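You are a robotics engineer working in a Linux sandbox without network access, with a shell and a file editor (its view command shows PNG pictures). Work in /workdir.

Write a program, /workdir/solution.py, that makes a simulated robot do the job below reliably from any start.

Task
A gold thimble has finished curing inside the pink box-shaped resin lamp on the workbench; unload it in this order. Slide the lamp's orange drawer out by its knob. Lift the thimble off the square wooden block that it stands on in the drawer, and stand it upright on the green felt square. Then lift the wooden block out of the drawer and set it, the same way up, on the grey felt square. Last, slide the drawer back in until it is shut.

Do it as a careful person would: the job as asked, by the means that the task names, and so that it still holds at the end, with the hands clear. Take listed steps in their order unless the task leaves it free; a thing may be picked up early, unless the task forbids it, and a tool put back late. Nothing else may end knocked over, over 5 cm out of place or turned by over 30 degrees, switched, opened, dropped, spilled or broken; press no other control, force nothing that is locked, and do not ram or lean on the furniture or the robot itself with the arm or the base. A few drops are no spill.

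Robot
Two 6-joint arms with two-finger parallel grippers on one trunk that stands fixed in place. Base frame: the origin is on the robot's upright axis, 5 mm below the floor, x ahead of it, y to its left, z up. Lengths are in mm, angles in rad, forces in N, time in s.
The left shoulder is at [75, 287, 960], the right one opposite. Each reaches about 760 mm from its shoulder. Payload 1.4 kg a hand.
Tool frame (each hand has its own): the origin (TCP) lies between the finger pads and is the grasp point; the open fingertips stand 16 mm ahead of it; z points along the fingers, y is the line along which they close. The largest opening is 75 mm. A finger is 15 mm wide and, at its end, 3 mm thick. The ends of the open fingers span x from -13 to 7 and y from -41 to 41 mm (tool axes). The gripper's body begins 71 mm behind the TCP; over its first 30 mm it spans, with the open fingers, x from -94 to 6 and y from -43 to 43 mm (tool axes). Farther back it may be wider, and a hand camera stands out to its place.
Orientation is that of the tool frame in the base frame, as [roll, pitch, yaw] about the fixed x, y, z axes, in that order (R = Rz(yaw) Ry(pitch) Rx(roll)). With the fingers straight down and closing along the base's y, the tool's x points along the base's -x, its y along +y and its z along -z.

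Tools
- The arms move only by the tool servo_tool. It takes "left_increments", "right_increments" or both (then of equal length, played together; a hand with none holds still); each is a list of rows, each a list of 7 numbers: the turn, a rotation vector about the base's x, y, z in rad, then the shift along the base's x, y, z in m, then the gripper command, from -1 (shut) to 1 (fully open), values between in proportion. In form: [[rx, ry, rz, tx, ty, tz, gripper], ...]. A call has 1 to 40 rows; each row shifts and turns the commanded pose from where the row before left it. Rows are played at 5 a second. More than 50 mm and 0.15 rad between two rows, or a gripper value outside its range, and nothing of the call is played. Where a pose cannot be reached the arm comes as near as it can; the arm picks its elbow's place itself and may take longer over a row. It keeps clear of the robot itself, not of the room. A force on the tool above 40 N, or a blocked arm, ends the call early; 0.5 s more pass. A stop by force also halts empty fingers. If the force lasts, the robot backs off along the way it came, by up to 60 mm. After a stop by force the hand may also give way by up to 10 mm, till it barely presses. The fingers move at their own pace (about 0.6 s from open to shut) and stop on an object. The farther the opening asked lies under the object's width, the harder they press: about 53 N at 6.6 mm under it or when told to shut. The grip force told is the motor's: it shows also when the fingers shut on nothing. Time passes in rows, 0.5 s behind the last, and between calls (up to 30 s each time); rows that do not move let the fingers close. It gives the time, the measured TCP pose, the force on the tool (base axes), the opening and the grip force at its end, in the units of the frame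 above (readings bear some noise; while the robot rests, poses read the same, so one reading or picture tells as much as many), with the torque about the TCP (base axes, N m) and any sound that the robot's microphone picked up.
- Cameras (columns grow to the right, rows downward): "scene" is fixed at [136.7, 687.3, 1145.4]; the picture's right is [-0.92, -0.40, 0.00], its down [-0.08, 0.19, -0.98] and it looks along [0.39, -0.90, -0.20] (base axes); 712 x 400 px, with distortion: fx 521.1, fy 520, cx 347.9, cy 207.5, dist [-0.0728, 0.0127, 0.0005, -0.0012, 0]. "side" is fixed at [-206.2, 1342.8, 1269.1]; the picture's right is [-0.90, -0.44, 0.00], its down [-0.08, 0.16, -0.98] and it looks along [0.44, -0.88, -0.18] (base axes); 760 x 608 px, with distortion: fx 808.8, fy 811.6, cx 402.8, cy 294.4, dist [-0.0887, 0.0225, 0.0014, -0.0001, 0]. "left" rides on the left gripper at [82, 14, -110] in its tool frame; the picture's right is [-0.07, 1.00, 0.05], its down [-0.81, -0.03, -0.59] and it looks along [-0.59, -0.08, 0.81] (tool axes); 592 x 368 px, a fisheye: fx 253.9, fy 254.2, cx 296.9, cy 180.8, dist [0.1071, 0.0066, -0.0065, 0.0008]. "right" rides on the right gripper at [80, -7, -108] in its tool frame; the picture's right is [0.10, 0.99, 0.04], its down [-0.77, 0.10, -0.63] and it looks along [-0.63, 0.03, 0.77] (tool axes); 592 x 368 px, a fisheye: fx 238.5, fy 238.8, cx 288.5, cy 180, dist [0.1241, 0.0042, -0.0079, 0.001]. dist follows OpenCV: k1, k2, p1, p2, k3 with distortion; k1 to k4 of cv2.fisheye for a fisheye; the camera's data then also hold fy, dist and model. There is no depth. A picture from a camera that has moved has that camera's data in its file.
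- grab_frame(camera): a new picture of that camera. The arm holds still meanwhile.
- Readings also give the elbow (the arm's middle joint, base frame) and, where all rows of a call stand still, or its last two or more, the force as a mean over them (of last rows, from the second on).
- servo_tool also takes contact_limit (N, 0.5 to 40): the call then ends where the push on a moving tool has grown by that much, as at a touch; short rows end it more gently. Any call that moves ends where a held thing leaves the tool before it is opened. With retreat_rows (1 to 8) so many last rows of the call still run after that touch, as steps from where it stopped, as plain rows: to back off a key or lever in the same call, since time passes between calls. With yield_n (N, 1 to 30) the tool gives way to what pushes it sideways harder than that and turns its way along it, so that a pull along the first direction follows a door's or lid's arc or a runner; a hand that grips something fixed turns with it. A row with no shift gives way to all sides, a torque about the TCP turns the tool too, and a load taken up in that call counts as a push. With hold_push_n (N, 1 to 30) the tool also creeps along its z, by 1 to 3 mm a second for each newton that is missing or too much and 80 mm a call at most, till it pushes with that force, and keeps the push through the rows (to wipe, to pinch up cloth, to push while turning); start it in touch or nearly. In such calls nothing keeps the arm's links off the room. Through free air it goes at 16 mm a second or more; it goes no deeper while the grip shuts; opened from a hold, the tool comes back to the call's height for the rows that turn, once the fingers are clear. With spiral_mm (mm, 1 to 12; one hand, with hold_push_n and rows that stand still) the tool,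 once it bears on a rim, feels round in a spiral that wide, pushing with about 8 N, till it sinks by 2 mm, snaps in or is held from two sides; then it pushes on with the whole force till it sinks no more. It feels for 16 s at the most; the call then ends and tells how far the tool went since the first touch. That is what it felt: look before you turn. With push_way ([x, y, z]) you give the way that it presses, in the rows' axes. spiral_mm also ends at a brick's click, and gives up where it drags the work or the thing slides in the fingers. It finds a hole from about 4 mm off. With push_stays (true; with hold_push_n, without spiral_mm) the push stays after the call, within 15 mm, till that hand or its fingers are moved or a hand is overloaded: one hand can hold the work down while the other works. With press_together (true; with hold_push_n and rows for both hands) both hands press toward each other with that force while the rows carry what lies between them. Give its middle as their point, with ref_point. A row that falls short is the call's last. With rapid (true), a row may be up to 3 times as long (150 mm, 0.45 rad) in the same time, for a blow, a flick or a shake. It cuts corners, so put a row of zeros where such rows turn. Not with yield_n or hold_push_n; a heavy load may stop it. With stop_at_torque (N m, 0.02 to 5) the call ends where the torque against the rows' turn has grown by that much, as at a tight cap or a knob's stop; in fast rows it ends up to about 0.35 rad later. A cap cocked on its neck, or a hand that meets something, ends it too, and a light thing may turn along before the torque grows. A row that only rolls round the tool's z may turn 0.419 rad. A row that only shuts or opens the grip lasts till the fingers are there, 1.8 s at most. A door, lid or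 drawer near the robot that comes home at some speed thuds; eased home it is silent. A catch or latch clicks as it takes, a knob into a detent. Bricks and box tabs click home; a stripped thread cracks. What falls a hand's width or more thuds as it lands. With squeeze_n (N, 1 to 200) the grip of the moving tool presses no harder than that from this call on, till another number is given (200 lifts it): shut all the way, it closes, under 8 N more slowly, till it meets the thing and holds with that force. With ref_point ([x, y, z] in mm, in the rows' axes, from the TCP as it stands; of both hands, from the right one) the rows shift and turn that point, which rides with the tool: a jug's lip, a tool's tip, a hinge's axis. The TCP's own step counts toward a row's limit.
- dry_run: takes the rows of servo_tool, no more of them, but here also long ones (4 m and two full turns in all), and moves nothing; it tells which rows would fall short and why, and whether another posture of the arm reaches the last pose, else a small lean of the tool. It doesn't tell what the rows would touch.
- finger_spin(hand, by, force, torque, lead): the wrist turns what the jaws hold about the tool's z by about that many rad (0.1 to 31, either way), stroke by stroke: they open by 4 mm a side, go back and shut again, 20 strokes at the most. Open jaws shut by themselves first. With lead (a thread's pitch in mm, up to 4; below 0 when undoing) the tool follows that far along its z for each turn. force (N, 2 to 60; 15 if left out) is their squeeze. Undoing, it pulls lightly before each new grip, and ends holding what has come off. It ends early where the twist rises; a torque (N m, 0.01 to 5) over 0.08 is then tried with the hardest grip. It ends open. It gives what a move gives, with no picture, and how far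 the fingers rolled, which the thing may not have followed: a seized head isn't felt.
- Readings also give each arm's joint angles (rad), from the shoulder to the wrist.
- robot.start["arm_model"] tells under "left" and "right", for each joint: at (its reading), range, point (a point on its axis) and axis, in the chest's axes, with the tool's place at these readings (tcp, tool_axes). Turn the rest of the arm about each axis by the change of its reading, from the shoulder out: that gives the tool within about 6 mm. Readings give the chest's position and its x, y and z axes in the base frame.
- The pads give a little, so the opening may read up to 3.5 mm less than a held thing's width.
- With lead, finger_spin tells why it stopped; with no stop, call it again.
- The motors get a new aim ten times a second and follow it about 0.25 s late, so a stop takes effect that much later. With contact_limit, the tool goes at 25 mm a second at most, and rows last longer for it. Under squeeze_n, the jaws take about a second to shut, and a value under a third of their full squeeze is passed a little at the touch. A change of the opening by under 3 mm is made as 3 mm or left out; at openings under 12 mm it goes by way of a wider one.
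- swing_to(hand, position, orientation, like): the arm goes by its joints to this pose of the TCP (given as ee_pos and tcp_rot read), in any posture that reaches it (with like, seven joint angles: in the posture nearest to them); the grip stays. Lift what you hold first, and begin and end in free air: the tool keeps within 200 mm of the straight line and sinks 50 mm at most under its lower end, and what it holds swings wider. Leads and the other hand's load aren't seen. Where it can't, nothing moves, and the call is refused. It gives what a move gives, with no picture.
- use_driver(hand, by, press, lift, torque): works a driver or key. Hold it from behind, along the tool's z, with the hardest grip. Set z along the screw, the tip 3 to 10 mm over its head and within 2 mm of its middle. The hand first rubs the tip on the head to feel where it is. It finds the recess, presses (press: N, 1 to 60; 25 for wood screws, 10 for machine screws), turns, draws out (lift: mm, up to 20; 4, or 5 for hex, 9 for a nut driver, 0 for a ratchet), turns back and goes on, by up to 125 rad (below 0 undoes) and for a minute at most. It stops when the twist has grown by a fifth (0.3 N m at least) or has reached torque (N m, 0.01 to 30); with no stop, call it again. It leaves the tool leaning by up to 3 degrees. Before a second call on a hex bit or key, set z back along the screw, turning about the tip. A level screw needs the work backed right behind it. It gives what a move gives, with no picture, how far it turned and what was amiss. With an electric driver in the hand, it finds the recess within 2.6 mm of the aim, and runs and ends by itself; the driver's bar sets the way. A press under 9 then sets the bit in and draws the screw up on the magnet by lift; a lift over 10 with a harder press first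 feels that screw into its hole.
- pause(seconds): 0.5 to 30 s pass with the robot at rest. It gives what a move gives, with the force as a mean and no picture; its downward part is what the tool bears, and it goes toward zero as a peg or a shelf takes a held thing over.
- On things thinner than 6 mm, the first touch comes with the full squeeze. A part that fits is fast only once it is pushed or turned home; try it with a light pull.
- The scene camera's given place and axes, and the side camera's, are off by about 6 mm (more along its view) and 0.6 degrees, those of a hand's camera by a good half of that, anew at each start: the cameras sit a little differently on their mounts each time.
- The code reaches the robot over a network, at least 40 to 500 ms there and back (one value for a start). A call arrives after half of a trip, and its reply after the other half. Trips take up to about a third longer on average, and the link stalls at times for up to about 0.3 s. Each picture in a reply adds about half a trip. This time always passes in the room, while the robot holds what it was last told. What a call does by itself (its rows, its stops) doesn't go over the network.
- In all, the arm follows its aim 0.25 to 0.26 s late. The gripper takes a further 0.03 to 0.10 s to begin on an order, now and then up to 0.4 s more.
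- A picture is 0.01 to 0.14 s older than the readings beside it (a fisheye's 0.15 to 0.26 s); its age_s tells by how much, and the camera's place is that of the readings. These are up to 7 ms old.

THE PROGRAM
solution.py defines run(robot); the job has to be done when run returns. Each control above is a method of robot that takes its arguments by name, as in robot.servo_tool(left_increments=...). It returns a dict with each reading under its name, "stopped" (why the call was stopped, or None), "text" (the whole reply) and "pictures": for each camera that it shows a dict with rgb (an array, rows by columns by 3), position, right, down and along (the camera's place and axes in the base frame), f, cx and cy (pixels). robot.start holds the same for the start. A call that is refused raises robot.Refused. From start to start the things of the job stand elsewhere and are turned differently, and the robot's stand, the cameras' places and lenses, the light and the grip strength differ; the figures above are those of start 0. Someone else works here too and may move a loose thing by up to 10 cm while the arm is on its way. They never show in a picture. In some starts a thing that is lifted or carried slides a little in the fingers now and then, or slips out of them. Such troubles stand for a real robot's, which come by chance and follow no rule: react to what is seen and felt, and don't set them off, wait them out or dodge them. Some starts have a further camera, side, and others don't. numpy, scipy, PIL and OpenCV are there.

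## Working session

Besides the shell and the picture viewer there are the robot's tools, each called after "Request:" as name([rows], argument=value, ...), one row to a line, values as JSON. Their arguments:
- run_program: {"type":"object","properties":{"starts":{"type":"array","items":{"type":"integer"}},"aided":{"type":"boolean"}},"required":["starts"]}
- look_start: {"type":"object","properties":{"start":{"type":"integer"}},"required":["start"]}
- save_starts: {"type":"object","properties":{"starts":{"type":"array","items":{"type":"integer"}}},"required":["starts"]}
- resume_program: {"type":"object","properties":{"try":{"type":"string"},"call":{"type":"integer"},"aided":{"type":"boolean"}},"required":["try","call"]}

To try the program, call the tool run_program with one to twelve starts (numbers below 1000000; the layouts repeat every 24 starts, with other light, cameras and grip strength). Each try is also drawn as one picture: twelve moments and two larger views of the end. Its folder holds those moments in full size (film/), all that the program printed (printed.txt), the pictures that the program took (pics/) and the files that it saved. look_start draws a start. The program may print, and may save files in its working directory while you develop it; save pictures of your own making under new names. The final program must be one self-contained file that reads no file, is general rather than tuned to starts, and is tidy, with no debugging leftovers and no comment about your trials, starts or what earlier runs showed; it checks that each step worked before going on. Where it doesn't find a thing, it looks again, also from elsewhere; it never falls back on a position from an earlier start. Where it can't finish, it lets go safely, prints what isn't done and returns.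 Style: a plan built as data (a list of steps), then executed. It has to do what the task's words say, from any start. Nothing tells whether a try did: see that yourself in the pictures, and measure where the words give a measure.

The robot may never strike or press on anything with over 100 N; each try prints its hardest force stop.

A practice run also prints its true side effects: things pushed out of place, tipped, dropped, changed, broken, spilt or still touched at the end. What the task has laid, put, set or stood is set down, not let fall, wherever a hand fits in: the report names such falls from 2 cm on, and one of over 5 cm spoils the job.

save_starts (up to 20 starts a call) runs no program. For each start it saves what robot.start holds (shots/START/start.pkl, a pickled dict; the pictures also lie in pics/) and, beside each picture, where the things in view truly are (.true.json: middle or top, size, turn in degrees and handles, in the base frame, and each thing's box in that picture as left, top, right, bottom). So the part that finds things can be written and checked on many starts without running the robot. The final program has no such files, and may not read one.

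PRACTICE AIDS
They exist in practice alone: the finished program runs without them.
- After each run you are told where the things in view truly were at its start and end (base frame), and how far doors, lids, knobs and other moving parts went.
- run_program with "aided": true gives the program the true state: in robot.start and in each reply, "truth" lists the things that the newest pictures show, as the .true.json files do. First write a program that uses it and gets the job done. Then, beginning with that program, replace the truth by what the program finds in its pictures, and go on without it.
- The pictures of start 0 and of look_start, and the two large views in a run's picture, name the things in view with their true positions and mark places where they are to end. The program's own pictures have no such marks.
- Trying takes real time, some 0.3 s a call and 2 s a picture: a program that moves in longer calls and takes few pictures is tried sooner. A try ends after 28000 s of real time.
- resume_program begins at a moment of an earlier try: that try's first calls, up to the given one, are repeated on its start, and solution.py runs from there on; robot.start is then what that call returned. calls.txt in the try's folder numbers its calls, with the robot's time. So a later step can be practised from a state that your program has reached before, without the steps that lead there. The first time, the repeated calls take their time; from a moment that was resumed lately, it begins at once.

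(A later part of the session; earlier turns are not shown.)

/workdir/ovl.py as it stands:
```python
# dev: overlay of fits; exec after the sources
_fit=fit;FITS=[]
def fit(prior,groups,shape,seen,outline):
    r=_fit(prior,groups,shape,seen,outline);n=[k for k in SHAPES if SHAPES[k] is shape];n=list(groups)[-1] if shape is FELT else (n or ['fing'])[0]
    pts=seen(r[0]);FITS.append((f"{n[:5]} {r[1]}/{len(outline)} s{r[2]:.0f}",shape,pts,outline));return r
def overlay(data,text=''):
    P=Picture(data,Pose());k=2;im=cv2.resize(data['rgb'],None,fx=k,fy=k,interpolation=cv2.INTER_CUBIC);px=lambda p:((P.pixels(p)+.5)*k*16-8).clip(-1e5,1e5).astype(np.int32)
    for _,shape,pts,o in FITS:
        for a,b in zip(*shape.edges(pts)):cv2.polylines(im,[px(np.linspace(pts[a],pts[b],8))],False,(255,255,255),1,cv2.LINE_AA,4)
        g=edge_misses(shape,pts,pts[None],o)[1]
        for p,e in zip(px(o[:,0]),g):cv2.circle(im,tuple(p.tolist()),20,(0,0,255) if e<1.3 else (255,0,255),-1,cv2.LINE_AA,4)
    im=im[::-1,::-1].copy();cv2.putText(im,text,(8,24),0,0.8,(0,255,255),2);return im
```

```bash
cd /workdir && wc -l src/*.py dev.py ovl.py && cat src/10_base.py src/15_shapes.py src/20_picture.py
```

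```text
   91 src/10_base.py
   46 src/15_shapes.py
  114 src/20_picture.py
  115 src/30_arm.py
  257 src/40_scene.py
  131 src/50_plan.py
  151 src/60_job.py
   51 dev.py
   12 ovl.py
  968 total
from itertools import product

import cv2
import numpy as np
from scipy.ndimage import gaussian_filter1d, map_coordinates
from scipy.spatial.transform import Rotation

X, Y, Z = np.eye(3)
DEG = np.pi / 180


class Failed(Exception):
    """A step did not come about."""


# ---------------------------------------------------------------- geometry

def turn(vector):
    """Rotation matrix of a rotation vector."""
    return cv2.Rodrigues(np.asarray(vector, float))[0]


def turn_between(start, end):
    """Rotation vector, in base axes, that leads from one orientation to another."""
    return Rotation.from_matrix(end @ start.T).as_rotvec()


def unit(vectors):
    return vectors / (np.linalg.norm(vectors, axis=-1, keepdims=True) + 1e-12)


def heading(vector):
    return np.arctan2(vector[1], vector[0]) / DEG


def hand_axes(pitch, yaw):
    """Tool axes with the fingers raised by pitch from straight down, pointing along yaw (degrees)."""
    return turn(Z * yaw * DEG) @ turn(-Y * pitch * DEG) @ np.diag([-1.0, 1.0, -1.0])


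class Pose:
    """A frame; `@` chains it with another frame or applies it to points."""

    def __init__(self, position=(0, 0, 0), axes=np.eye(3)):
        self.position, self.axes = np.asarray(position, float), axes

    def __matmul__(self, other):
        if isinstance(other, Pose):
            return Pose(self @ other.position, self.axes @ other.axes)
        return np.asarray(other) @ self.axes.T + self.position

    def inverse(self):
        return Pose(-self.position @ self.axes, self.axes.T)

    def moved(self, shift):
        return Pose(self.position + shift, self.axes)

    def toward(self, other, share):
        return Pose(self.position + share * (other.position - self.position),
                    turn(share * turn_between(self.axes, other.axes)) @ self.axes)


def path(poses, stride):
    """Poses on the straight lines through these, at most `stride` mm (or stride / 300 rad) apart."""
    steps = poses[:1]
    for start, end in zip(poses, poses[1:]):
        length = max(np.linalg.norm(end.position - start.position),
                     300 * np.linalg.norm(turn_between(start.axes, end.axes)))
        steps += [start.toward(end, share) for share in np.linspace(0, 1, int(length / stride) + 2)[1:]]
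    return steps


def corners(low, high):
    return np.array([[x, y, z] for x in (low[0], high[0]) for y in (low[1], high[1])
                     for z in (low[2], high[2])], float)


def lathe(profile, count=20):
    """Points of a body that is round about z, from (radius, height) pairs."""
    angles = np.arange(count) * 2 * np.pi / count
    return np.vstack([np.c_[r * np.cos(angles), r * np.sin(angles), np.full(count, h)] for r, h in profile])


def silhouette(points):
    """Indices of the points, given in a camera's axes, that go round a convex body's outline."""
    ahead = unit(unit(points).sum(0))
    side = unit(np.cross(ahead, Y))
    flat = points @ np.c_[side, np.cross(ahead, side)] / np.maximum(points @ ahead, 1)[:, None]
    return cv2.convexHull((flat * 1000).astype(np.float32), clockwise=True, returnPoints=False)[:, 0]


# ---------------------------------------------------------------- shapes (mm)

class Shape:
    """Convex parts whose outlines bound a colour region; the last `holes` of them lie outside it."""

    def __init__(self, *parts, holes=0):
        self.points = np.vstack(parts)
        self.parts = np.split(np.arange(len(self.points)), np.cumsum([len(part) for part in parts])[:-1])
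        self.senses = [1] * (len(parts) - holes) + [-1] * holes

    def edges(self, seen):
        """Start and end indices of the outline's edges, for the points as a camera sees them."""
        loops = [part[silhouette(seen[part])][::sense] for part, sense in zip(self.parts, self.senses)]
        return np.concatenate(loops), np.concatenate([np.roll(loop, -1) for loop in loops])


# The lamp's frame lies on the bench under the shut drawer's knob, x into the lamp, y to the left.
# The drawer's frame slides with the knob. Every other thing's frame is the middle of its foot.
TRAVEL = 105
KNOB = np.array([1.4, 0, 34.3])
NEST = np.array([76, 0, 13.0])
FRONT_PLATE = ([21.5, -71.2, 8.2], [23.7, 71.2, 58.4])
HOUSING = ([25, -91, 0], [187, 91, 90])
BLOCK = ([-25, -25, 0], [25, 25, 24])
FELT_TOP = 6
FINGERTIP = np.array([6.0, 0, 16])
FINGER_OUTLINE = np.array([[-34.1, 0, -21.6], [-6.7, 0, 14.8], [4.9, 0, 16], [5.8, 2.6, 16],
                           [6.3, 7.3, -12.2], [6.3, 14.3, -29]])
ARC = np.c_[np.cos(np.arange(-75, 76, 25) * DEG), np.sin(np.arange(-75, 76, 25) * DEG)]
FELT = Shape(corners([-39, -39, 0], [39, 39, 4]), corners([-39, -39, 3.9], [39, 39, 4]))
SHAPES = {
    "drawer": Shape(corners(*FRONT_PLATE), lathe(ARC * (11.1, 6.2))[:, [2, 0, 1]] + KNOB,
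                    lathe([(6.5, 18), (6.5, 20)])[:, [2, 0, 1]] + KNOB, holes=2),
    "lamp": Shape(corners([26.4, 22.5, 67.9], [26.5, 57.8, 82.9])),
    "green felt": FELT,
    "grey felt": FELT,
    "thimble": Shape(lathe([(9.3, 0), (9.5, 1.5), (6.9, 18.5), (4.5, 20.8), (1.5, 22.4)])),
    "block": Shape(corners(*BLOCK)),
}


def fingers(opening):
    sides = [(FINGER_OUTLINE + Y * opening / 2) * (1, side, 1) for side in (1, -1)]
    return Shape(*[line[i:i + 2] for line in sides for i in range(len(line) - 1)])


# ---------------------------------------------------------------- pictures

def grown(mask, by):
    kernel = cv2.getStructuringElement(cv2.MORPH_ELLIPSE, (2 * by + 1, 2 * by + 1))
    return cv2.dilate(mask.view(np.uint8), kernel).view(bool)


def regions(mask, least, most=12):
    """The largest connected parts of a mask."""
    _, labels, stats, _ = cv2.connectedComponentsWithStats(mask.view(np.uint8), connectivity=4)
    areas = stats[1:, cv2.CC_STAT_AREA]
    return [labels == i + 1 for i in np.argsort(-areas)[:most] if areas[i] >= least]


class Picture:
    """A frame of a hand's fisheye camera. It gives outlines: rays to edge points with their outward ways."""

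    def __init__(self, data, tool):
        axes = Rotation.from_matrix(np.array([data["right"], data["down"], data["along"]], float).T).as_matrix()
        self.mount = tool.inverse() @ Pose(data["position"], axes)
        self.lens = np.array([[data["f"], 0, data["cx"]], [0, data["fy"], data["cy"]], [0, 0, 1]], float)
        self.dist = np.array(data["dist"], float)
        self.rgb = cv2.GaussianBlur(np.asarray(data["rgb"], np.float32), (0, 0), 0.7)
        self.light = self.rgb.mean(2)
        hues = -np.diff(np.log(self.rgb + 6), axis=2)
        lit = hues[self.light >= np.median(self.light) / 2 + 10]
        white = np.median(lit[abs(lit[:, 1] - np.percentile(lit[:, 1], 12)) < 0.08], 0)
        self.red, self.yellow = red, yellow = np.moveaxis(hues - white, 2, 0)
        self.wood = (self.light > 40) & (abs(red - 0.17) < 0.15) & (abs(yellow - 0.45) < 0.28)
        wood_red, wood_yellow, self.bright = np.median(np.dstack([red, yellow, self.light])[self.wood], 0)
        self.dark = (self.light < 0.5 * self.bright) & (abs(red - 0.08) < 0.3) & (abs(yellow - 0.15) < 0.35)
        self.orange = (red > 0.38) & (yellow > 0.1) & (red + yellow > 0.75)
        rich = (yellow > wood_yellow + 0.26) & (red > -0.1) & (red < 0.45)
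        warm = red > 0.03 + wood_red / 2 + 0.085 * yellow
        self.gold, self.lemon = rich & warm, rich & ~warm

    def pixels(self, points):
        """Pixels of points that are given in the camera's axes."""
        off = np.hypot(points[:, 0], points[:, 1]) + 1e-9
        angle = np.arctan2(off, points[:, 2])
        radius = angle * np.polyval(np.r_[self.dist[::-1], 1], np.minimum(angle, 1.4) ** 2)
        return points[:, :2] * (radius / off)[:, None] @ self.lens[:2, :2] + self.lens[:2, 2]

    def rays(self, pixels):
        """Unit rays, in the camera's axes, through pixels."""
        flat = cv2.fisheye.undistortPoints(pixels.reshape(-1, 1, 2), self.lens, self.dist).reshape(-1, 2)
        return unit(np.c_[flat, np.ones(len(flat))])

    def covered(self, points):
        """Mask of what a convex body, given in the camera's axes, covers."""
        mask = np.zeros(self.light.shape, np.uint8)
        loop = points[silhouette(points)]
        rim = np.vstack([loop + share * (np.roll(loop, 1, 0) - loop) for share in (0, 0.25, 0.5, 0.75)])
        if rim[:, 2].min() > 0:
            cv2.fillConvexPoly(mask, cv2.convexHull(self.pixels(rim).round().astype(np.int32)), 1)
        return mask.view(bool)

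    def outline(self, mask, hidden, holes=False, channels=(0, 1, 2)):
        """Sub-pixel outline of a region, without the points next to something that may hide it."""
        found = [np.zeros((0, 2, 3))]
        steps = np.arange(-3, 3.01, 0.5)
        mode = cv2.RETR_LIST if holes else cv2.RETR_EXTERNAL
        for contour in cv2.findContours(mask.astype(np.uint8), mode, cv2.CHAIN_APPROX_NONE)[0]:
            if len(contour) < 14:
                continue
            points = gaussian_filter1d(contour[:, 0].astype(float), 1.5, axis=0, mode="wrap")
            along = unit(np.roll(points, -1, 0) - np.roll(points, 1, 0))[::2]
            points, outward = points[::2], np.c_[-along[:, 1], along[:, 0]]
            probes = (points[:, None] + outward[:, None] * steps[:, None]).transpose(2, 0, 1)[::-1]
            colour = np.stack([map_coordinates(self.rgb[..., c], probes, order=1, mode="nearest")
                               for c in channels], -1)
            change = colour[:, -1] - colour[:, 0]
            slope = np.maximum(np.einsum("psc,pc->ps", np.diff(colour, axis=1), unit(change)), 0) ** 3
            shift = slope @ (steps[1:] - 0.25) / (slope.sum(1) + 1e-9)
            keep = (np.sqrt((change ** 2).mean(1)) > 8) & (abs(shift) < 2.2)
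            keep &= (points > 3).all(1) & (points + 4 < mask.shape[::-1]).all(1)
            keep &= map_coordinates(hidden.view(np.uint8), probes[:, :, -1], order=0, mode="nearest") == 0
            points = points + outward * shift[:, None]
            rays = self.rays(points)
            found.append(np.stack([rays, unit(self.rays(points + outward) - rays)], 1)[keep])
        return np.vstack(found)

    def felts(self, name):
        """Outlines that may be the green or the grey felt: a coloured dot ringed by that cloth."""
        if name == "green felt":
            dots, cloth, dimmest = self.lemon, (self.red < -0.15) & (self.yellow > 0.1), 0.2
        else:
            dots = (self.red > 0.45) & (self.yellow < -0.12)
            cloth, dimmest = (abs(self.red) < 0.2) & (abs(self.yellow) < 0.17), 0.42
        for dot in regions(dots, 30):
            ring = grown(dot, 4) & ~grown(dot, 2)
            if cloth[ring].mean() < 0.4:
                continue
            level = np.median(self.light[ring & cloth])
            whole = cloth & (self.light > 0.55 * level) & (self.light < 1.5 * level) | grown(dot, 2)
            for region in regions(whole, 40):
                if level > dimmest * self.bright and region[dot].any():
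                    yield self.outline(region, self.dark | self.gold | self.orange)

    def displays(self, near):
        """Outlines that may be the lamp's display: a cyan digit on black."""
        digit = (self.red < -0.2) & (self.yellow < 0.02) & (self.light > 0.6 * self.bright)
        whole = (self.light < 0.55 * self.bright) & (self.red + self.yellow < -0.12) | grown(digit, 2)
        for region in regions(whole & near, 60, 3):
            if 0.02 < digit[region].mean() < 0.4:
                yield self.outline(region, self.dark)

    def drawers(self):
        """Outlines that may be the drawer's orange front, which a finger may cut in two."""
        for region in regions(self.orange, 200, 4):
            joined = [part for part in regions(self.orange, 60) if (part & grown(region, 25)).any()]
            yield self.outline(np.any(joined, 0), self.dark, holes=True)
```

```bash
cd /workdir && cat src/30_arm.py src/40_scene.py
```

```text
# ---------------------------------------------------------------- arms

FRICTION_LAG = np.array([4, 3, 2, 6, 6, 3]) * 1e-3      # rad by which a moving joint trails its command
LAG_BY_REACH = np.array([0, 16, 10, 0, 0, 0]) * 1e-6    # more of that for each mm that the arm reaches out
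STIFFNESS = np.array([80, 80, 80, 10, 10, 10]) * 1e3    # N mm per rad
LEAST_ELBOW_BEND = 0.58
WIDE_OPEN = 75


class Chain:
    """Kinematics of one arm."""

    def __init__(self, model, chest):
        self.used = [i for i, (low, high) in enumerate(model["range"]) if high > low]
        self.rest, self.limits = np.array(model["at"])[self.used], np.array(model["range"])[self.used].T
        self.points = chest @ np.array(model["point"])[self.used]
        self.axes = unit(np.array(model["axis"])[self.used]) @ chest.axes.T
        self.tool = chest @ Pose(model["tcp"], Rotation.from_matrix(np.array(model["tool_axes"]).T).as_matrix())

    def links(self, joints):
        """The tool's pose, and each joint's place and axis."""
        link, points, axes = Pose(), [], []
        for point, axis, angle in zip(self.points, self.axes, joints - self.rest):
            points.append(link @ point)
            axes.append(link.axes @ axis)
            spin = turn(axis * angle)
            link = link @ Pose(point - spin @ point, spin)
        return link @ self.tool, np.array(points), np.array(axes)

    def pose(self, joints):
        return self.links(joints)[0]

    def solve(self, goal, joints=(0, 0.8, 1.2, 0.5, 1.57, 0)):
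        """Joint angles that come nearest to a pose, and whether they reach it."""
        for _ in range(25):
            tool, points, axes = self.links(joints)
            miss = np.r_[goal.position - tool.position, 200 * turn_between(tool.axes, goal.axes)]
            if np.linalg.norm(miss) < 0.05:
                break
            slopes = np.c_[np.cross(axes, tool.position - points), 200 * axes]
            change = slopes @ np.linalg.solve(slopes.T @ slopes + 25 * np.eye(6), miss)
            joints = np.clip(joints + change * min(1, 0.4 / abs(change).max()), *self.limits)
        return joints, np.linalg.norm(miss) < 0.5

    def reaches(self, goal):
        """Whether a pose can be reached with some room to spare."""
        joints, reached = self.solve(goal)
        return reached and joints[2] > LEAST_ELBOW_BEND and abs(joints - self.limits).min() > 0.08


class Arm:
    """One arm as its motors read it. Its command leads the soft joints by their friction and load."""

    def __init__(self, robot, name, readings):
        self.robot, self.name, self.readings = robot, name, readings
        self.side = 1 if name == "left" else -1
        chest = Pose(readings["chest position"], np.array(readings["chest axes"], float).T)
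        self.chain = Chain(readings["arm_model"][name], chest)
        self.command, self.asked_opening, self.resting_joints = self.pose(), WIDE_OPEN, None
        self.camera_place = self.pose().inverse() @ readings["pictures"][name]["position"]

    def read(self, what):
        return np.array(self.readings[f"{self.name}_{what}"], float)

    def pose(self):
        return Pose(self.read("ee_pos"), Rotation.from_euler("xyz", self.read("tcp_rot")).as_matrix())

    def joints(self):
        return self.chain.solve(self.pose(), self.read("joint angles")[self.chain.used])[0]

    def play(self, commands, stride=40, **options):
        """Lead the command through these poses; tells whether that ran to its end."""
        poses = path([self.command] + list(commands), stride)
        grip = 2 * self.asked_opening / WIDE_OPEN - 1
        rows = [np.r_[turn_between(a.axes, b.axes), (b.position - a.position) / 1000, grip].tolist()
                for a, b in zip(poses, poses[1:])]
        for first in range(0, len(rows), 40):
            batch = rows[first:first + 40]
            reply = self.robot.servo_tool(**{f"{self.name}_increments": batch}, **options)
            self.readings.update(reply)
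            cut_short = reply["stopped"] or "out of reach" in reply["text"]
            self.command = self.pose() if cut_short else poses[first + len(batch)]
            if reply["stopped"]:
                return False
        return True

    def move(self, goals, stride):
        """Go through free air in straight lines through poses, `stride` mm a row."""
        joints, commands = self.joints(), []
        lag = self.chain.solve(self.command, joints)[0] - joints
        for pose in path([self.pose()] + goals, stride)[1:]:
            onward = self.chain.solve(pose, joints)[0]
            most = FRICTION_LAG + LAG_BY_REACH * np.linalg.norm((pose.position - self.chain.points[0])[:2])
            lag, joints = np.clip(lag + 2.5 * (onward - joints), -most, most), onward
            commands.append(self.chain.pose(joints + lag))
        self.resting_joints = None
        return self.play(commands)

    def press(self, force):
        """Let the fingertips, where they rest, bear on something with this force."""
        if self.resting_joints is None:
            self.resting_joints = self.joints()
        tool, points, axes = self.chain.links(self.resting_joints)
        strained = self.resting_joints + np.cross(axes, tool @ FINGERTIP - points) @ force / STIFFNESS
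        present = self.chain.solve(self.command, self.resting_joints)[0]
        count = int(abs(strained - present).sum() / 0.07) + 2
        return self.play(map(self.chain.pose, np.linspace(present, strained, count)[1:]))

    def grip(self, opening, **options):
        """Open or shut the fingers; gives the opening that they come to."""
        self.asked_opening = opening
        self.play([self.command] * 5, **options)
        return float(self.read("grip_width"))


# ---------------------------------------------------------------- where things are

PIXEL = 1 / 250    # rad


class Belief:
    """A Gaussian over named groups of numbers (mm and degrees)."""

    def __init__(self, slots, mean, spread):
        self.slots, self.mean, self.spread = slots, mean, spread

    @classmethod
    def of(cls, deviations):
        ends = np.cumsum([len(values) for values in deviations.values()])
        slots = dict(zip(deviations, np.split(np.arange(ends[-1]), ends[:-1])))
        return cls(slots, np.zeros(ends[-1]), np.diag(np.concatenate(list(deviations.values())) ** 2.0))

    def __getitem__(self, name):
        return self.mean[self.slots[name]]

    def at(self, mean):
        return Belief(self.slots, mean, self.spread)

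    def reset(self, name, values, deviations):
        """This belief with one group set anew."""
        slot, mean, spread = self.slots[name], self.mean.copy(), self.spread.copy()
        spread[slot] = spread[:, slot] = 0
        mean[slot], spread[slot, slot] = values, np.square(deviations)
        return Belief(self.slots, mean, spread)

    def loosened(self, name, deviations):
        """This belief with one group less certain."""
        slot, spread = self.slots[name], self.spread.copy()
        spread[slot, slot] += np.square(deviations)
        return Belief(self.slots, self.mean, spread)


def edge_misses(shape, points, slopes, outline):
    """Pair outline points with a shape's edges: their offsets and distances in pixels, and the offsets' slopes."""
    first, second = shape.edges(points)
    rays, outward = outline[:, 0], outline[:, 1]
    normals = np.cross(points[first], points[second])
    lengths = np.linalg.norm(normals, axis=1) + 1e-9
    normals /= lengths[:, None]
    offsets = rays @ normals.T
    beyond = np.maximum(rays @ np.cross(unit(points[first]), normals).T,
                        rays @ np.cross(normals, unit(points[second])).T).clip(0)
    gaps, skew = np.hypot(offsets, beyond) / PIXEL, 1 - outward @ normals.T
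    edge = (gaps + 60 * (skew - 0.15).clip(0)).argmin(1)
    pairs = np.arange(len(rays)), edge
    rows = (np.einsum("spc,pc->ps", slopes[:, first[edge]], np.cross(points[second[edge]], rays))
            + np.einsum("spc,pc->ps", slopes[:, second[edge]], np.cross(rays, points[first[edge]])))
    return offsets[pairs] / PIXEL, gaps[pairs], rows / lengths[edge, None] / PIXEL


def fit(prior, groups, shape, seen, outline):
    """Kalman update that lays a shape on an outline. `seen` gives its points in the camera's axes for a belief.

    Returns the new belief, how many outline points agree with it, and how surprising it is.
    """
    free = np.concatenate([prior.slots[name] for name in groups])
    firmness = np.linalg.inv(prior.spread[np.ix_(free, free)])
    carry = prior.spread[:, free] @ firmness
    change = np.zeros(len(free))
    for tolerances in ((30, 20), (12, 8, 5), (4, 3, 2), (1.5, 1.5, 1.5)):
        base, mean = change, prior.mean + carry @ change
        points = seen(prior.at(mean))
        slopes = np.array([(seen(prior.at(mean + 0.01 * nudge)) - points) / 0.01 for nudge in np.eye(len(mean))[free]])
        for tolerance in tolerances:
            offsets, gaps, rows = edge_misses(shape, points + np.tensordot(change - base, slopes, 1), slopes, outline)
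            weights = 1 / (1 + (gaps / tolerance) ** 2) ** 2 / (tolerance * max(1.5, len(outline) / 50))
            total = firmness + rows.T @ (rows * weights[:, None])
            change = change - np.linalg.solve(total, firmness @ change + rows.T @ (weights * offsets))
    spread = prior.spread + carry @ (np.linalg.inv(total) - prior.spread[np.ix_(free, free)]) @ carry.T
    belief = Belief(prior.slots, prior.mean + carry @ change, (spread + spread.T) / 2)
    return belief, int((gaps < 1.3).sum()), change @ firmness @ change


class Scene:
    """Where the things are, and how far each hand and its camera are off their readings."""

    PLAY = [0.12, 0.12, 0.12, 0.25, 0.35, 0.35]
    ANYWHERE = [150, 150, 40]

    def __init__(self, robot, arms):
        self.robot, self.arms = robot, arms
        deviations = {"bench": [40], "lamp": self.ANYWHERE, "slide": [10], "green felt": self.ANYWHERE,
                      "grey felt": self.ANYWHERE, "block": [2, 2, 0.5, 0.1, 0.1, 2],
                      "thimble": [6, 6, 0.5, 0.1, 0.1, 0.1], "thimble size": [6, 6]}
        for name in arms:
            deviations.update({f"{name} joints": [1, 2.5, 2.5, 2.5, 2.5, 3.5], f"{name} sag": [1, 1, 1],
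                               f"{name} play": self.PLAY, f"{name} mount": [3, 2.5, 3, 0.35, 0.35, 0.35]})
        self.belief = Belief.of(deviations)
        self.belief.mean[self.belief.slots["bench"]] = robot.start["chest position"][2] - 100
        self.belief.mean[self.belief.slots["block"][:3]] = NEST
        self.belief.mean[self.belief.slots["thimble"][:3]] = NEST + Z * BLOCK[1][2]
        self.carrier = {"thimble": "drawer", "block": "drawer"}
        self.found = set()
        self.looked_from = {name: arm.joints() for name, arm in arms.items()}

    @property
    def slide(self):
        return self.belief["slide"][0]

    def joint_error(self, arm, joints, belief):
        points = arm.chain.links(joints)[1]
        levers = np.linalg.norm((points[5] - points[1:4])[:, :2], axis=1) / 300
        sag = np.r_[0, belief[f"{arm.name} sag"] * levers, 0, 0]
        return (belief[f"{arm.name} joints"] + belief[f"{arm.name} play"] + sag) * DEG

    def reading_for(self, arm, goal):
        """What the arm has to read for its hand to be truly at this pose."""
        joints = arm.chain.solve(goal)[0]
        return arm.chain.pose(joints - self.joint_error(arm, joints - self.joint_error(arm, joints, self.belief), self.belief))

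    def pose(self, name, belief=None, joints=None):
        """The frame of a thing or a hand."""
        belief = belief or self.belief
        if name in self.arms:
            arm = self.arms[name]
            joints = arm.joints() if joints is None else joints
            return arm.chain.pose(joints + self.joint_error(arm, joints, belief))
        if name == "bench":
            return Pose(Z * belief["bench"])
        if name == "drawer":
            return self.pose("lamp", belief) @ Pose(-X * belief["slide"])
        values = belief[name]
        if name in self.carrier:
            return self.pose(self.carrier[name], belief, joints) @ Pose(values[:3], turn(values[3:] * DEG))
        return Pose(np.r_[values[:2], belief["bench"]], turn(Z * values[2] * DEG))

    def groups(self, name):
        """The groups of the belief that the frame of a thing or a hand hangs on."""
        if name in self.arms:
            return [f"{name} {part}" for part in ("joints", "sag", "play", "mount")]
        if name in self.carrier:
            return [name, "thimble size"] + self.groups(self.carrier[name])
        return ["bench", "lamp", "slide"] if name == "drawer" else ["bench", name]

    def hand_over(self, name, carrier, deviations):
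        """From now on the thing rides with this hand, or stands on the bench."""
        local = self.pose(carrier).inverse() @ self.pose(name)
        self.carrier[name] = carrier
        self.belief = self.belief.reset(name, np.r_[local.position, turn_between(np.eye(3), local.axes) / DEG], deviations)

    def look(self, arm):
        """Take a picture with a hand's camera and learn from it; gives the names of the things seen."""
        view = View(self, arm, Picture(self.robot.grab_frame(camera=arm.name)["pictures"][arm.name], arm.pose()))
        travel = abs(view.joints - self.looked_from[arm.name])
        self.looked_from[arm.name] = view.joints
        self.belief = self.belief.reset(f"{arm.name} play", 0, self.PLAY)
        self.belief = self.belief.loosened(f"{arm.name} joints", 0.3 * np.sqrt(travel))
        for name in ("lamp", "green felt", "grey felt"):
            self.belief = self.belief.loosened(name, [0.7, 0.7, 0.2])
        self.belief = self.belief.loosened("slide", 0.5)
        return view.learn()


class View:
    """One picture's evidence about the scene."""

    def __init__(self, scene, arm, picture):
        self.scene, self.arm, self.picture, self.joints = scene, arm, picture, arm.joints()

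    def mount(self, belief):
        error, mount = belief[f"{self.arm.name} mount"], self.picture.mount
        return Pose(mount.position + error[:3], turn(error[3:] * DEG) @ mount.axes)

    def camera(self, belief):
        return self.scene.pose(self.arm.name, belief, self.joints) @ self.mount(belief)

    def seen(self, name, belief, points=None):
        """Points of a thing in the camera's axes."""
        points = SHAPES[name].points if points is None else points
        if name == "thimble":
            points = points * (1 + belief["thimble size"][[0, 0, 1]] / 100)
        return self.camera(belief).inverse() @ self.scene.pose(name, belief, self.joints) @ points

    def around(self, name, margin):
        """Mask of the picture within a margin (mm) of where a thing should be."""
        points = SHAPES[name].points
        box = corners(points.min(0) - margin, points.max(0) + margin)
        return self.picture.covered(self.seen(name, self.scene.belief, box))

    def match(self, name, outline, prior=None, least=20, share=0.5):
        """Take an outline for this thing if it fits, and learn from it."""
        if len(outline) < least:
            return False
        groups = dict.fromkeys(self.scene.groups(self.arm.name) + self.scene.groups(name))
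        belief, agreeing, surprise = fit(prior or self.scene.belief, groups, SHAPES[name],
                                         lambda belief: self.seen(name, belief), outline)
        good = agreeing >= max(least, share * len(outline)) and surprise < 45
        if good:
            self.scene.belief = belief
        return good

    def spot(self, outline, height):
        """Where an outline's middle is if it is at this height over the bench; None if that is out of the work area."""
        camera = self.camera(self.scene.belief)
        ray = camera.axes @ outline[:, 0].sum(0)
        if ray[2] < 0:
            spot = camera.position + ray * (self.scene.belief["bench"][0] + height - camera.position[2]) / ray[2]
            if 250 < spot[0] < 850 and abs(spot[1]) < 480:
                return spot
        return None

    def locate(self, name, group, outlines, height):
        """Find a thing that stands on the bench: where it was, or else wherever it is now."""
        scene, outlines = self.scene, list(outlines)
        if name in scene.found and any(self.match(name, outline) for outline in outlines):
            return True
        for outline in outlines:
            spot = self.spot(outline, height)
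            if spot is not None:
                start = scene.belief[group] + np.r_[(spot - scene.pose(name).position)[:2], 0]
                if self.match(name, outline, scene.belief.reset(group, start, scene.ANYWHERE), 26, 0.65):
                    return True
        return False

    def learn_mount(self):
        """Correct the camera's place on the hand by the outline of the empty fingers."""
        opening = self.arm.read("grip_width")
        if opening < 30 or self.arm.asked_opening < 30:
            return
        shape, scene = fingers(opening), self.scene
        points = self.mount(scene.belief).inverse() @ shape.points
        near = grown(np.any([self.picture.covered(half) for half in np.split(points, 2)], 0), 14)
        outline = self.picture.outline(self.picture.dark, ~near, holes=True)
        if len(outline) > 60:
            belief, agreeing, surprise = fit(scene.belief, [f"{self.arm.name} mount"], shape,
                                             lambda belief: self.mount(belief).inverse() @ shape.points, outline)
            if agreeing > 90 and surprise < 45:
                scene.belief = belief

    def learn(self):
        scene, picture = self.scene, self.picture
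        self.learn_mount()
        sighted = {"drawer": self.locate("drawer", "lamp", picture.drawers(), KNOB[2])}
        for name in ("green felt", "grey felt"):
            sighted[name] = self.locate(name, name, picture.felts(name), FELT_TOP)
        if sighted["drawer"] or "drawer" in scene.found:
            outlines = picture.displays(self.around("lamp", 40))
            sighted["lamp"] = any(self.match("lamp", outline, least=12) for outline in outlines)
        cover = picture.dark | grown(picture.orange, 3)
        for name, mask, hidden, channels in (("thimble", picture.gold, cover, [2]),
                                             ("block", picture.wood, cover | grown(picture.gold, 5), [0, 1, 2])):
            carrier = scene.carrier[name]
            if carrier == "drawer" and scene.slide < 60 or carrier in scene.arms and (carrier != self.arm.name or name == "block"):
                continue
            near = self.around(name, 8)
            outlines = [picture.outline(region, hidden | ~near, channels=channels) for region in regions(mask & near, 40, 1)]
            sighted[name] = any(self.match(name, outline, least=12) for outline in outlines)
        names = {name for name in sighted if sighted[name]}
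        scene.found |= names
        return names
```

```bash
cd /workdir && cat src/50_plan.py src/60_job.py
```

```text
# ---------------------------------------------------------------- choosing hand poses

# For each thing: where the fingertips go (ahead of its middle, over its foot), the opening, the grip in N,
# and the widths at which the fingers may stop on it.
GRIPS = {
    "thimble": dict(ahead=1.5, height=4.5, opening=40, squeeze=20, widths=(10, 24)),
    "block": dict(ahead=4, height=11, opening=WIDE_OPEN, squeeze=30, widths=(43, 56)),
    "knob": dict(opening=40, squeeze=35, widths=(16, 25)),
}
SOLIDS = [("lamp", HOUSING), ("drawer", FRONT_PLATE), ("drawer", ([22, -72, 7], [160, 72, 13])),
          ("drawer", (KNOB - (6, 32, 14), KNOB + (20, 32, 10))), ("bench", ([0, -1000, -50], [1000, 1000, 0])),
          ("thimble", ([-9, -9, 0], [9, 9, 23])), ("block", BLOCK)]
HULLS = {"thimble": lathe([(10, 2), (9, 10), (7, 20)], 12),
         "block": np.mgrid[-25:26:10, -25:26:10, 2:25:22].reshape(3, -1).T}
GRIPPER_BODY = np.vstack([np.linspace((-34, 25 * side, -22), (-94, 43 * side, -71), 5) for side in (1, -1)]
                         + [corners([-94, -43, -101], [6, 43, -71])])
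CAMERA_RADIUS = 20
CLUTTER_HEIGHT = 9


class Solids:
    """The known things as boxes to keep clear of. The knob's box has room for the fingers beside it."""

    def __init__(self, scene):
        self.boxes = [(name, scene.pose(name).inverse(), low, high) for name, (low, high) in SOLIDS]
        self.bench = scene.belief["bench"][0]

    def room(self, points, shifts, apart=()):
        """For each shift of a set of points, its distance to the nearest solid except those named."""
        nearest = np.full(len(shifts), np.inf)
        for name, inverse, low, high in self.boxes:
            if name not in apart:
                local = inverse @ (shifts[:, None] + points)
                outside = np.maximum(low - local, local - high)
                distances = np.linalg.norm(outside.clip(0), axis=2) + outside.max(2).clip(max=0)
                nearest = np.minimum(nearest, distances.min(1))
        return nearest

    def crowding(self, arm, pose, opening, apart, shifts=np.zeros((1, 3))):
        """For each shift of a hand, by how many mm its fingers, body and camera come too near to other things."""
        edges = fingers(opening).points.reshape(-1, 2, 3)
        camera = pose @ [arm.camera_place]
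        rooms = [self.room(pose @ np.linspace(edges[:, 0], edges[:, 1], 4).reshape(-1, 3), shifts, apart),
                 self.room(pose @ GRIPPER_BODY, shifts, apart) - 7,
                 self.room(camera, shifts, apart) - CAMERA_RADIUS,
                 (camera + shifts)[:, 2] - self.bench - CLUTTER_HEIGHT - CAMERA_RADIUS]
        return (5 - np.array(rooms)).clip(0).sum(0)


def first_in_reach(choices):
    """Of (cost, arm, poses, choice) entries, the cheapest choice whose poses its arm all reaches."""
    for _, arm, poses, choice in sorted(choices, key=lambda entry: entry[0]):
        if all(arm.chain.reaches(pose) for pose in poses):
            return choice
    raise Failed("it is out of reach")


def bearing(arm, position):
    return heading(position - arm.chain.points[0])


def fingertips_at(position, axes):
    return Pose(position - axes @ FINGERTIP, axes)


def stand_off(pose, back, up):
    """A hand's pose drawn back and up, without moving along the line on which the fingers close."""
    ahead = unit(np.cross(pose.axes[:, 1], Z))
    return pose.moved(np.cross(ahead, pose.axes[:, 1]) * up - ahead * back)


def plan_rest(scene, arm):
    """Where, in the lamp's frame, the steadying hand rests: on the front left of the top, far from the start key."""
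    lamp, spot = scene.pose("lamp"), np.array([55, 40, HOUSING[1][2]])
    yaw = min(-28, bearing(arm, lamp @ spot) - heading(lamp.axes[:, 0]))
    rests = {pitch: fingertips_at(spot, hand_axes(pitch, yaw)) for pitch in range(42, 85, 3)}
    return first_in_reach((pitch, arm, [lamp @ rest, lamp @ rest.moved(Z * 20)], rest) for pitch, rest in rests.items())


def plan_knob_grasp(scene, arm, widest):
    """The grasp on the knob, in the drawer's frame, rolled away from the steadying hand."""
    lamp, solids, choices = scene.pose("lamp"), Solids(scene), []
    stroke = -np.outer(np.linspace(0, widest, 8), lamp.axes[:, 0])
    for pitch, roll, yaw in product(range(46, 72, 3), (36, 28), range(-16, 25, 8)):
        axes = turn(Z * yaw * DEG) @ turn(X * roll * DEG) @ hand_axes(pitch, 0)
        grasp = Pose(KNOB - 6 * axes[:, 2], axes)
        apart = ["drawer"] + [name for name in scene.carrier if scene.carrier[name] == "drawer"]
        crowded = solids.crowding(arm, lamp @ grasp, GRIPS["knob"]["opening"], apart, stroke).max()
        choices.append((pitch + abs(yaw) - roll / 3 + 3 * crowded, arm, [lamp @ grasp], grasp))
    return first_in_reach(choices)


def plan_grasp(scene, name, felt):
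    """The arm and its grasp, in the thing's frame, with which a thing can be taken to its felt."""
    thing, grip, solids, choices = scene.pose(name), GRIPS[name], Solids(scene), []
    facing, target = heading(thing.axes[:, 0]), scene.pose(felt).position
    for arm in scene.arms.values():
        straight = bearing(arm, thing.position)
        if name == "block":
            square = facing + 90 * round((straight - facing) / 90)
            yaws = {square + skew * np.sign(straight - square): skew for skew in (0, 6, 12)}
        else:
            yaws = {straight + swing: abs(swing) / 5 for swing in (0, -15, 15)}
        for (yaw, cost), pitch in product(yaws.items(), range(30, 64, 3)):
            tips = thing.position + turn(Z * yaw * DEG) @ (grip["ahead"], 0, grip["height"])
            grasp = fingertips_at(tips, hand_axes(pitch, yaw))
            over_felt = fingertips_at(target + Z * 70, hand_axes(pitch, bearing(arm, target)))
            crowded = solids.crowding(arm, grasp, grip["opening"], ["thimble", "block"])[0]
            stretch = np.linalg.norm(target - arm.chain.points[0]) / 20
            choices.append((pitch + cost + stretch + 3 * crowded, arm, [grasp, grasp.moved(Z * 30), over_felt],
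                            (arm, thing.inverse() @ grasp)))
    return first_in_reach(choices)


def plan_set_down(scene, arm, name, felt, opening):
    """Where, in the felt's frame, the held thing is to stand: as near to the middle as the drawer allows."""
    patch, solids, choices = scene.pose(felt), Solids(scene), []
    grasp = scene.pose(name).inverse() @ scene.pose(arm.name)
    straight = bearing(arm, patch.position) - heading(np.cross(grasp.axes[:, 1], Z))
    shifts = np.mgrid[-27:28:3, -27:28:3].reshape(2, -1).T @ patch.axes.T[:2]
    for swing, lean in product(range(-45, 46, 15), (0, 5, 10)):
        upright = turn(Z * (straight + swing) * DEG)
        stand = Pose(patch @ (Z * FELT_TOP), turn(upright @ grasp.axes[:, 1] * lean * DEG) @ upright)
        crowded = (6 - solids.room(stand @ HULLS[name], shifts, [name, "bench"])).clip(0)
        crowded += solids.crowding(arm, stand @ grasp, opening, [name], shifts)
        costs = np.linalg.norm(shifts, axis=1) + abs(swing) / 10 + lean + 3 * crowded
        stand = stand.moved(shifts[costs.argmin()])
        choices.append((costs.min(), arm, [stand @ grasp, stand.moved(Z * 30) @ grasp], patch.inverse() @ stand))
    return first_in_reach(choices)


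# ---------------------------------------------------------------- the steps

# Places for the left hand to look from, mirrored for the right: position, pitch, yaw.
LOOKOUTS = [((380, 240, 1050), 30, -35), ((400, 200, 1050), 45, -20), ((330, 170, 1050), 18, -10)]
SAFE_HEIGHT = 1000
CARRY_HEIGHT = 82
STEADY_FORCE = 18


class Job:
    """The steps of the job. Each checks its outcome and raises Failed if it did not come about."""

    def __init__(self, robot):
        readings = dict(robot.start)
        self.left, self.right = Arm(robot, "left", readings), Arm(robot, "right", readings)
        self.scene = Scene(robot, {"left": self.left, "right": self.right})

    def go(self, arm, *goals, stride=25):
        if not arm.move([self.scene.reading_for(arm, goal) for goal in goals], stride):
            raise Failed(f"the {arm.name} hand was stopped on its way")

    def settle(self, arm, goal):
        """Go slowly to a pose, halting just short of it, since a second step the same way is exact."""
        start = self.hand(arm)
        self.go(arm, goal.toward(start, min(0.5, 7 / np.linalg.norm(goal.position - start.position))), stride=7)
        self.go(arm, goal, stride=4)

    def hand(self, arm):
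        return self.scene.pose(arm.name)

    def see(self, arm, *names):
        if not self.scene.look(arm) & set(names):
            raise Failed(f"the {names[0]} is not to be seen")

    def park(self, arm, lookout=LOOKOUTS[0]):
        (x, y, z), pitch, yaw = lookout
        start = self.hand(arm)
        goal = Pose((x, y * arm.side, z), hand_axes(pitch, yaw * arm.side))
        rise = max(0, SAFE_HEIGHT - start.position[2])
        arm.asked_opening = WIDE_OPEN
        self.go(arm, start.moved(Z * rise - X * rise / 4), goal, stride=30)

    def survey(self, needed):
        """Look from both hands, from one place after another, till these things have been seen."""
        missing = set(needed)
        for lookout in LOOKOUTS:
            for arm in (self.left, self.right):
                self.park(arm, lookout)
                missing -= self.scene.look(arm)
            if not missing:
                return
        raise Failed("not found: " + ", ".join(sorted(missing)))

    def approach(self, arm, name, goal, standoffs):
        """Come up to a pose in a thing's frame, looking at the thing from each stand-off (back, up)."""
        for back, up in standoffs:
            for _ in range(3):
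                aim = self.scene.pose(name) @ goal
                self.go(arm, stand_off(aim, back, up), stride=20)
                self.see(arm, "drawer", "lamp")
                if np.linalg.norm((self.scene.pose(name) @ goal).position - aim.position) < 25:
                    break
        self.settle(arm, self.scene.pose(name) @ goal)

    def steady_lamp(self):
        """Press on the lamp's top with the left hand, since the lamp stands loose."""
        scene, arm = self.scene, self.left
        rest = plan_rest(scene, arm)
        arm.asked_opening = 0
        self.approach(arm, "lamp", rest, [(80, 45), (10, 16)])
        arm.press(-Z * 2)
        arm.press(-Z * STEADY_FORCE)

    def release_lamp(self):
        arm = self.left
        arm.press(np.zeros(3))
        self.go(arm, self.hand(arm).moved(Z * 35 - X * 10), stride=12)
        self.park(arm)

    def close_on(self, arm, name):
        width = arm.grip(0, squeeze_n=GRIPS[name]["squeeze"])
        low, high = GRIPS[name]["widths"]
        if not low < width < high:
            raise Failed(f"the fingers missed the {name}")
        return width

    def slide_drawer(self, stops):
        """Take the knob and slide the drawer through these openings while the other hand steadies the lamp."""
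        scene, arm = self.scene, self.right
        self.steady_lamp()
        grasp = plan_knob_grasp(scene, arm, max(scene.slide, *stops))
        arm.asked_opening = GRIPS["knob"]["opening"]
        self.approach(arm, "drawer", grasp, [(60, 60), (22, 22)])
        self.close_on(arm, "knob")
        for stop in stops:
            before, inward = self.hand(arm), scene.pose("lamp").axes[:, 0]
            arm.play([arm.command.moved(inward * (scene.slide - stop))], stride=6 if stop > 0 else 1.5)
            drawn = (before.position - self.hand(arm).position) @ inward
            scene.belief = scene.belief.reset("slide", scene.slide + drawn, abs(drawn) / 2 + 1).loosened("lamp", [abs(drawn) / 2, 3, 2])
            scene.look(arm)
        arm.grip(GRIPS["knob"]["opening"])
        self.go(arm, stand_off(self.hand(arm), 20, 30), stride=10)
        self.park(arm)
        self.release_lamp()
        scene.belief = scene.belief.loosened("slide", 2).loosened("lamp", [3, 3, 1])
        scene.look(self.left)

    def pick(self, name, felt):
        scene = self.scene
        arm, grasp = plan_grasp(scene, name, felt)
        arm.asked_opening = GRIPS[name]["opening"]
        self.approach(arm, name, grasp, [(40, 75), (10, 36)])
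        self.close_on(arm, name)
        scene.hand_over(name, arm.name, [2, 2, 2, 4, 4, 4])
        foot = scene.pose(name).position[2] - scene.belief["bench"][0]
        start = self.hand(arm)
        self.go(arm, start.moved(Z * 20), start.moved(Z * (CARRY_HEIGHT - foot) - X * 8), stride=10)
        scene.look(arm)

    def place(self, name, felt):
        scene = self.scene
        arm = scene.arms[scene.carrier[name]]
        opening = min(WIDE_OPEN, arm.read("grip_width") + 14)
        for up in (CARRY_HEIGHT - FELT_TOP, 25, -3):
            stand = scene.pose(felt) @ plan_set_down(scene, arm, name, felt, opening)
            self.go(arm, stand.moved(Z * up) @ scene.pose(name).inverse() @ self.hand(arm), stride=18 if up > 30 else 6)
            scene.look(arm)
        arm.grip(opening)
        scene.hand_over(name, "bench", [4, 4, 2, 2, 2, 4])
        self.go(arm, self.hand(arm).moved(Z * 40 - X * 8), stride=8)
        scene.look(arm)
        self.park(arm)
        scene.look(arm)


PLAN = [
    ("find the lamp and the felts", Job.survey, (["drawer", "green felt", "grey felt"],)),
    ("slide the drawer out", Job.slide_drawer, ([25, 60, 90, 101],)),
    ("lift the thimble off the block", Job.pick, ("thimble", "green felt")),
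    ("stand the thimble on the green felt", Job.place, ("thimble", "green felt")),
    ("lift the block out of the drawer", Job.pick, ("block", "grey felt")),
    ("set the block on the grey felt", Job.place, ("block", "grey felt")),
    ("slide the drawer shut", Job.slide_drawer, ([65, 25, 5, -5],)),
]


def run(robot):
    job = Job(robot)
    for words, step, arguments in PLAN:
        print(words)
        step(job, *arguments)
```

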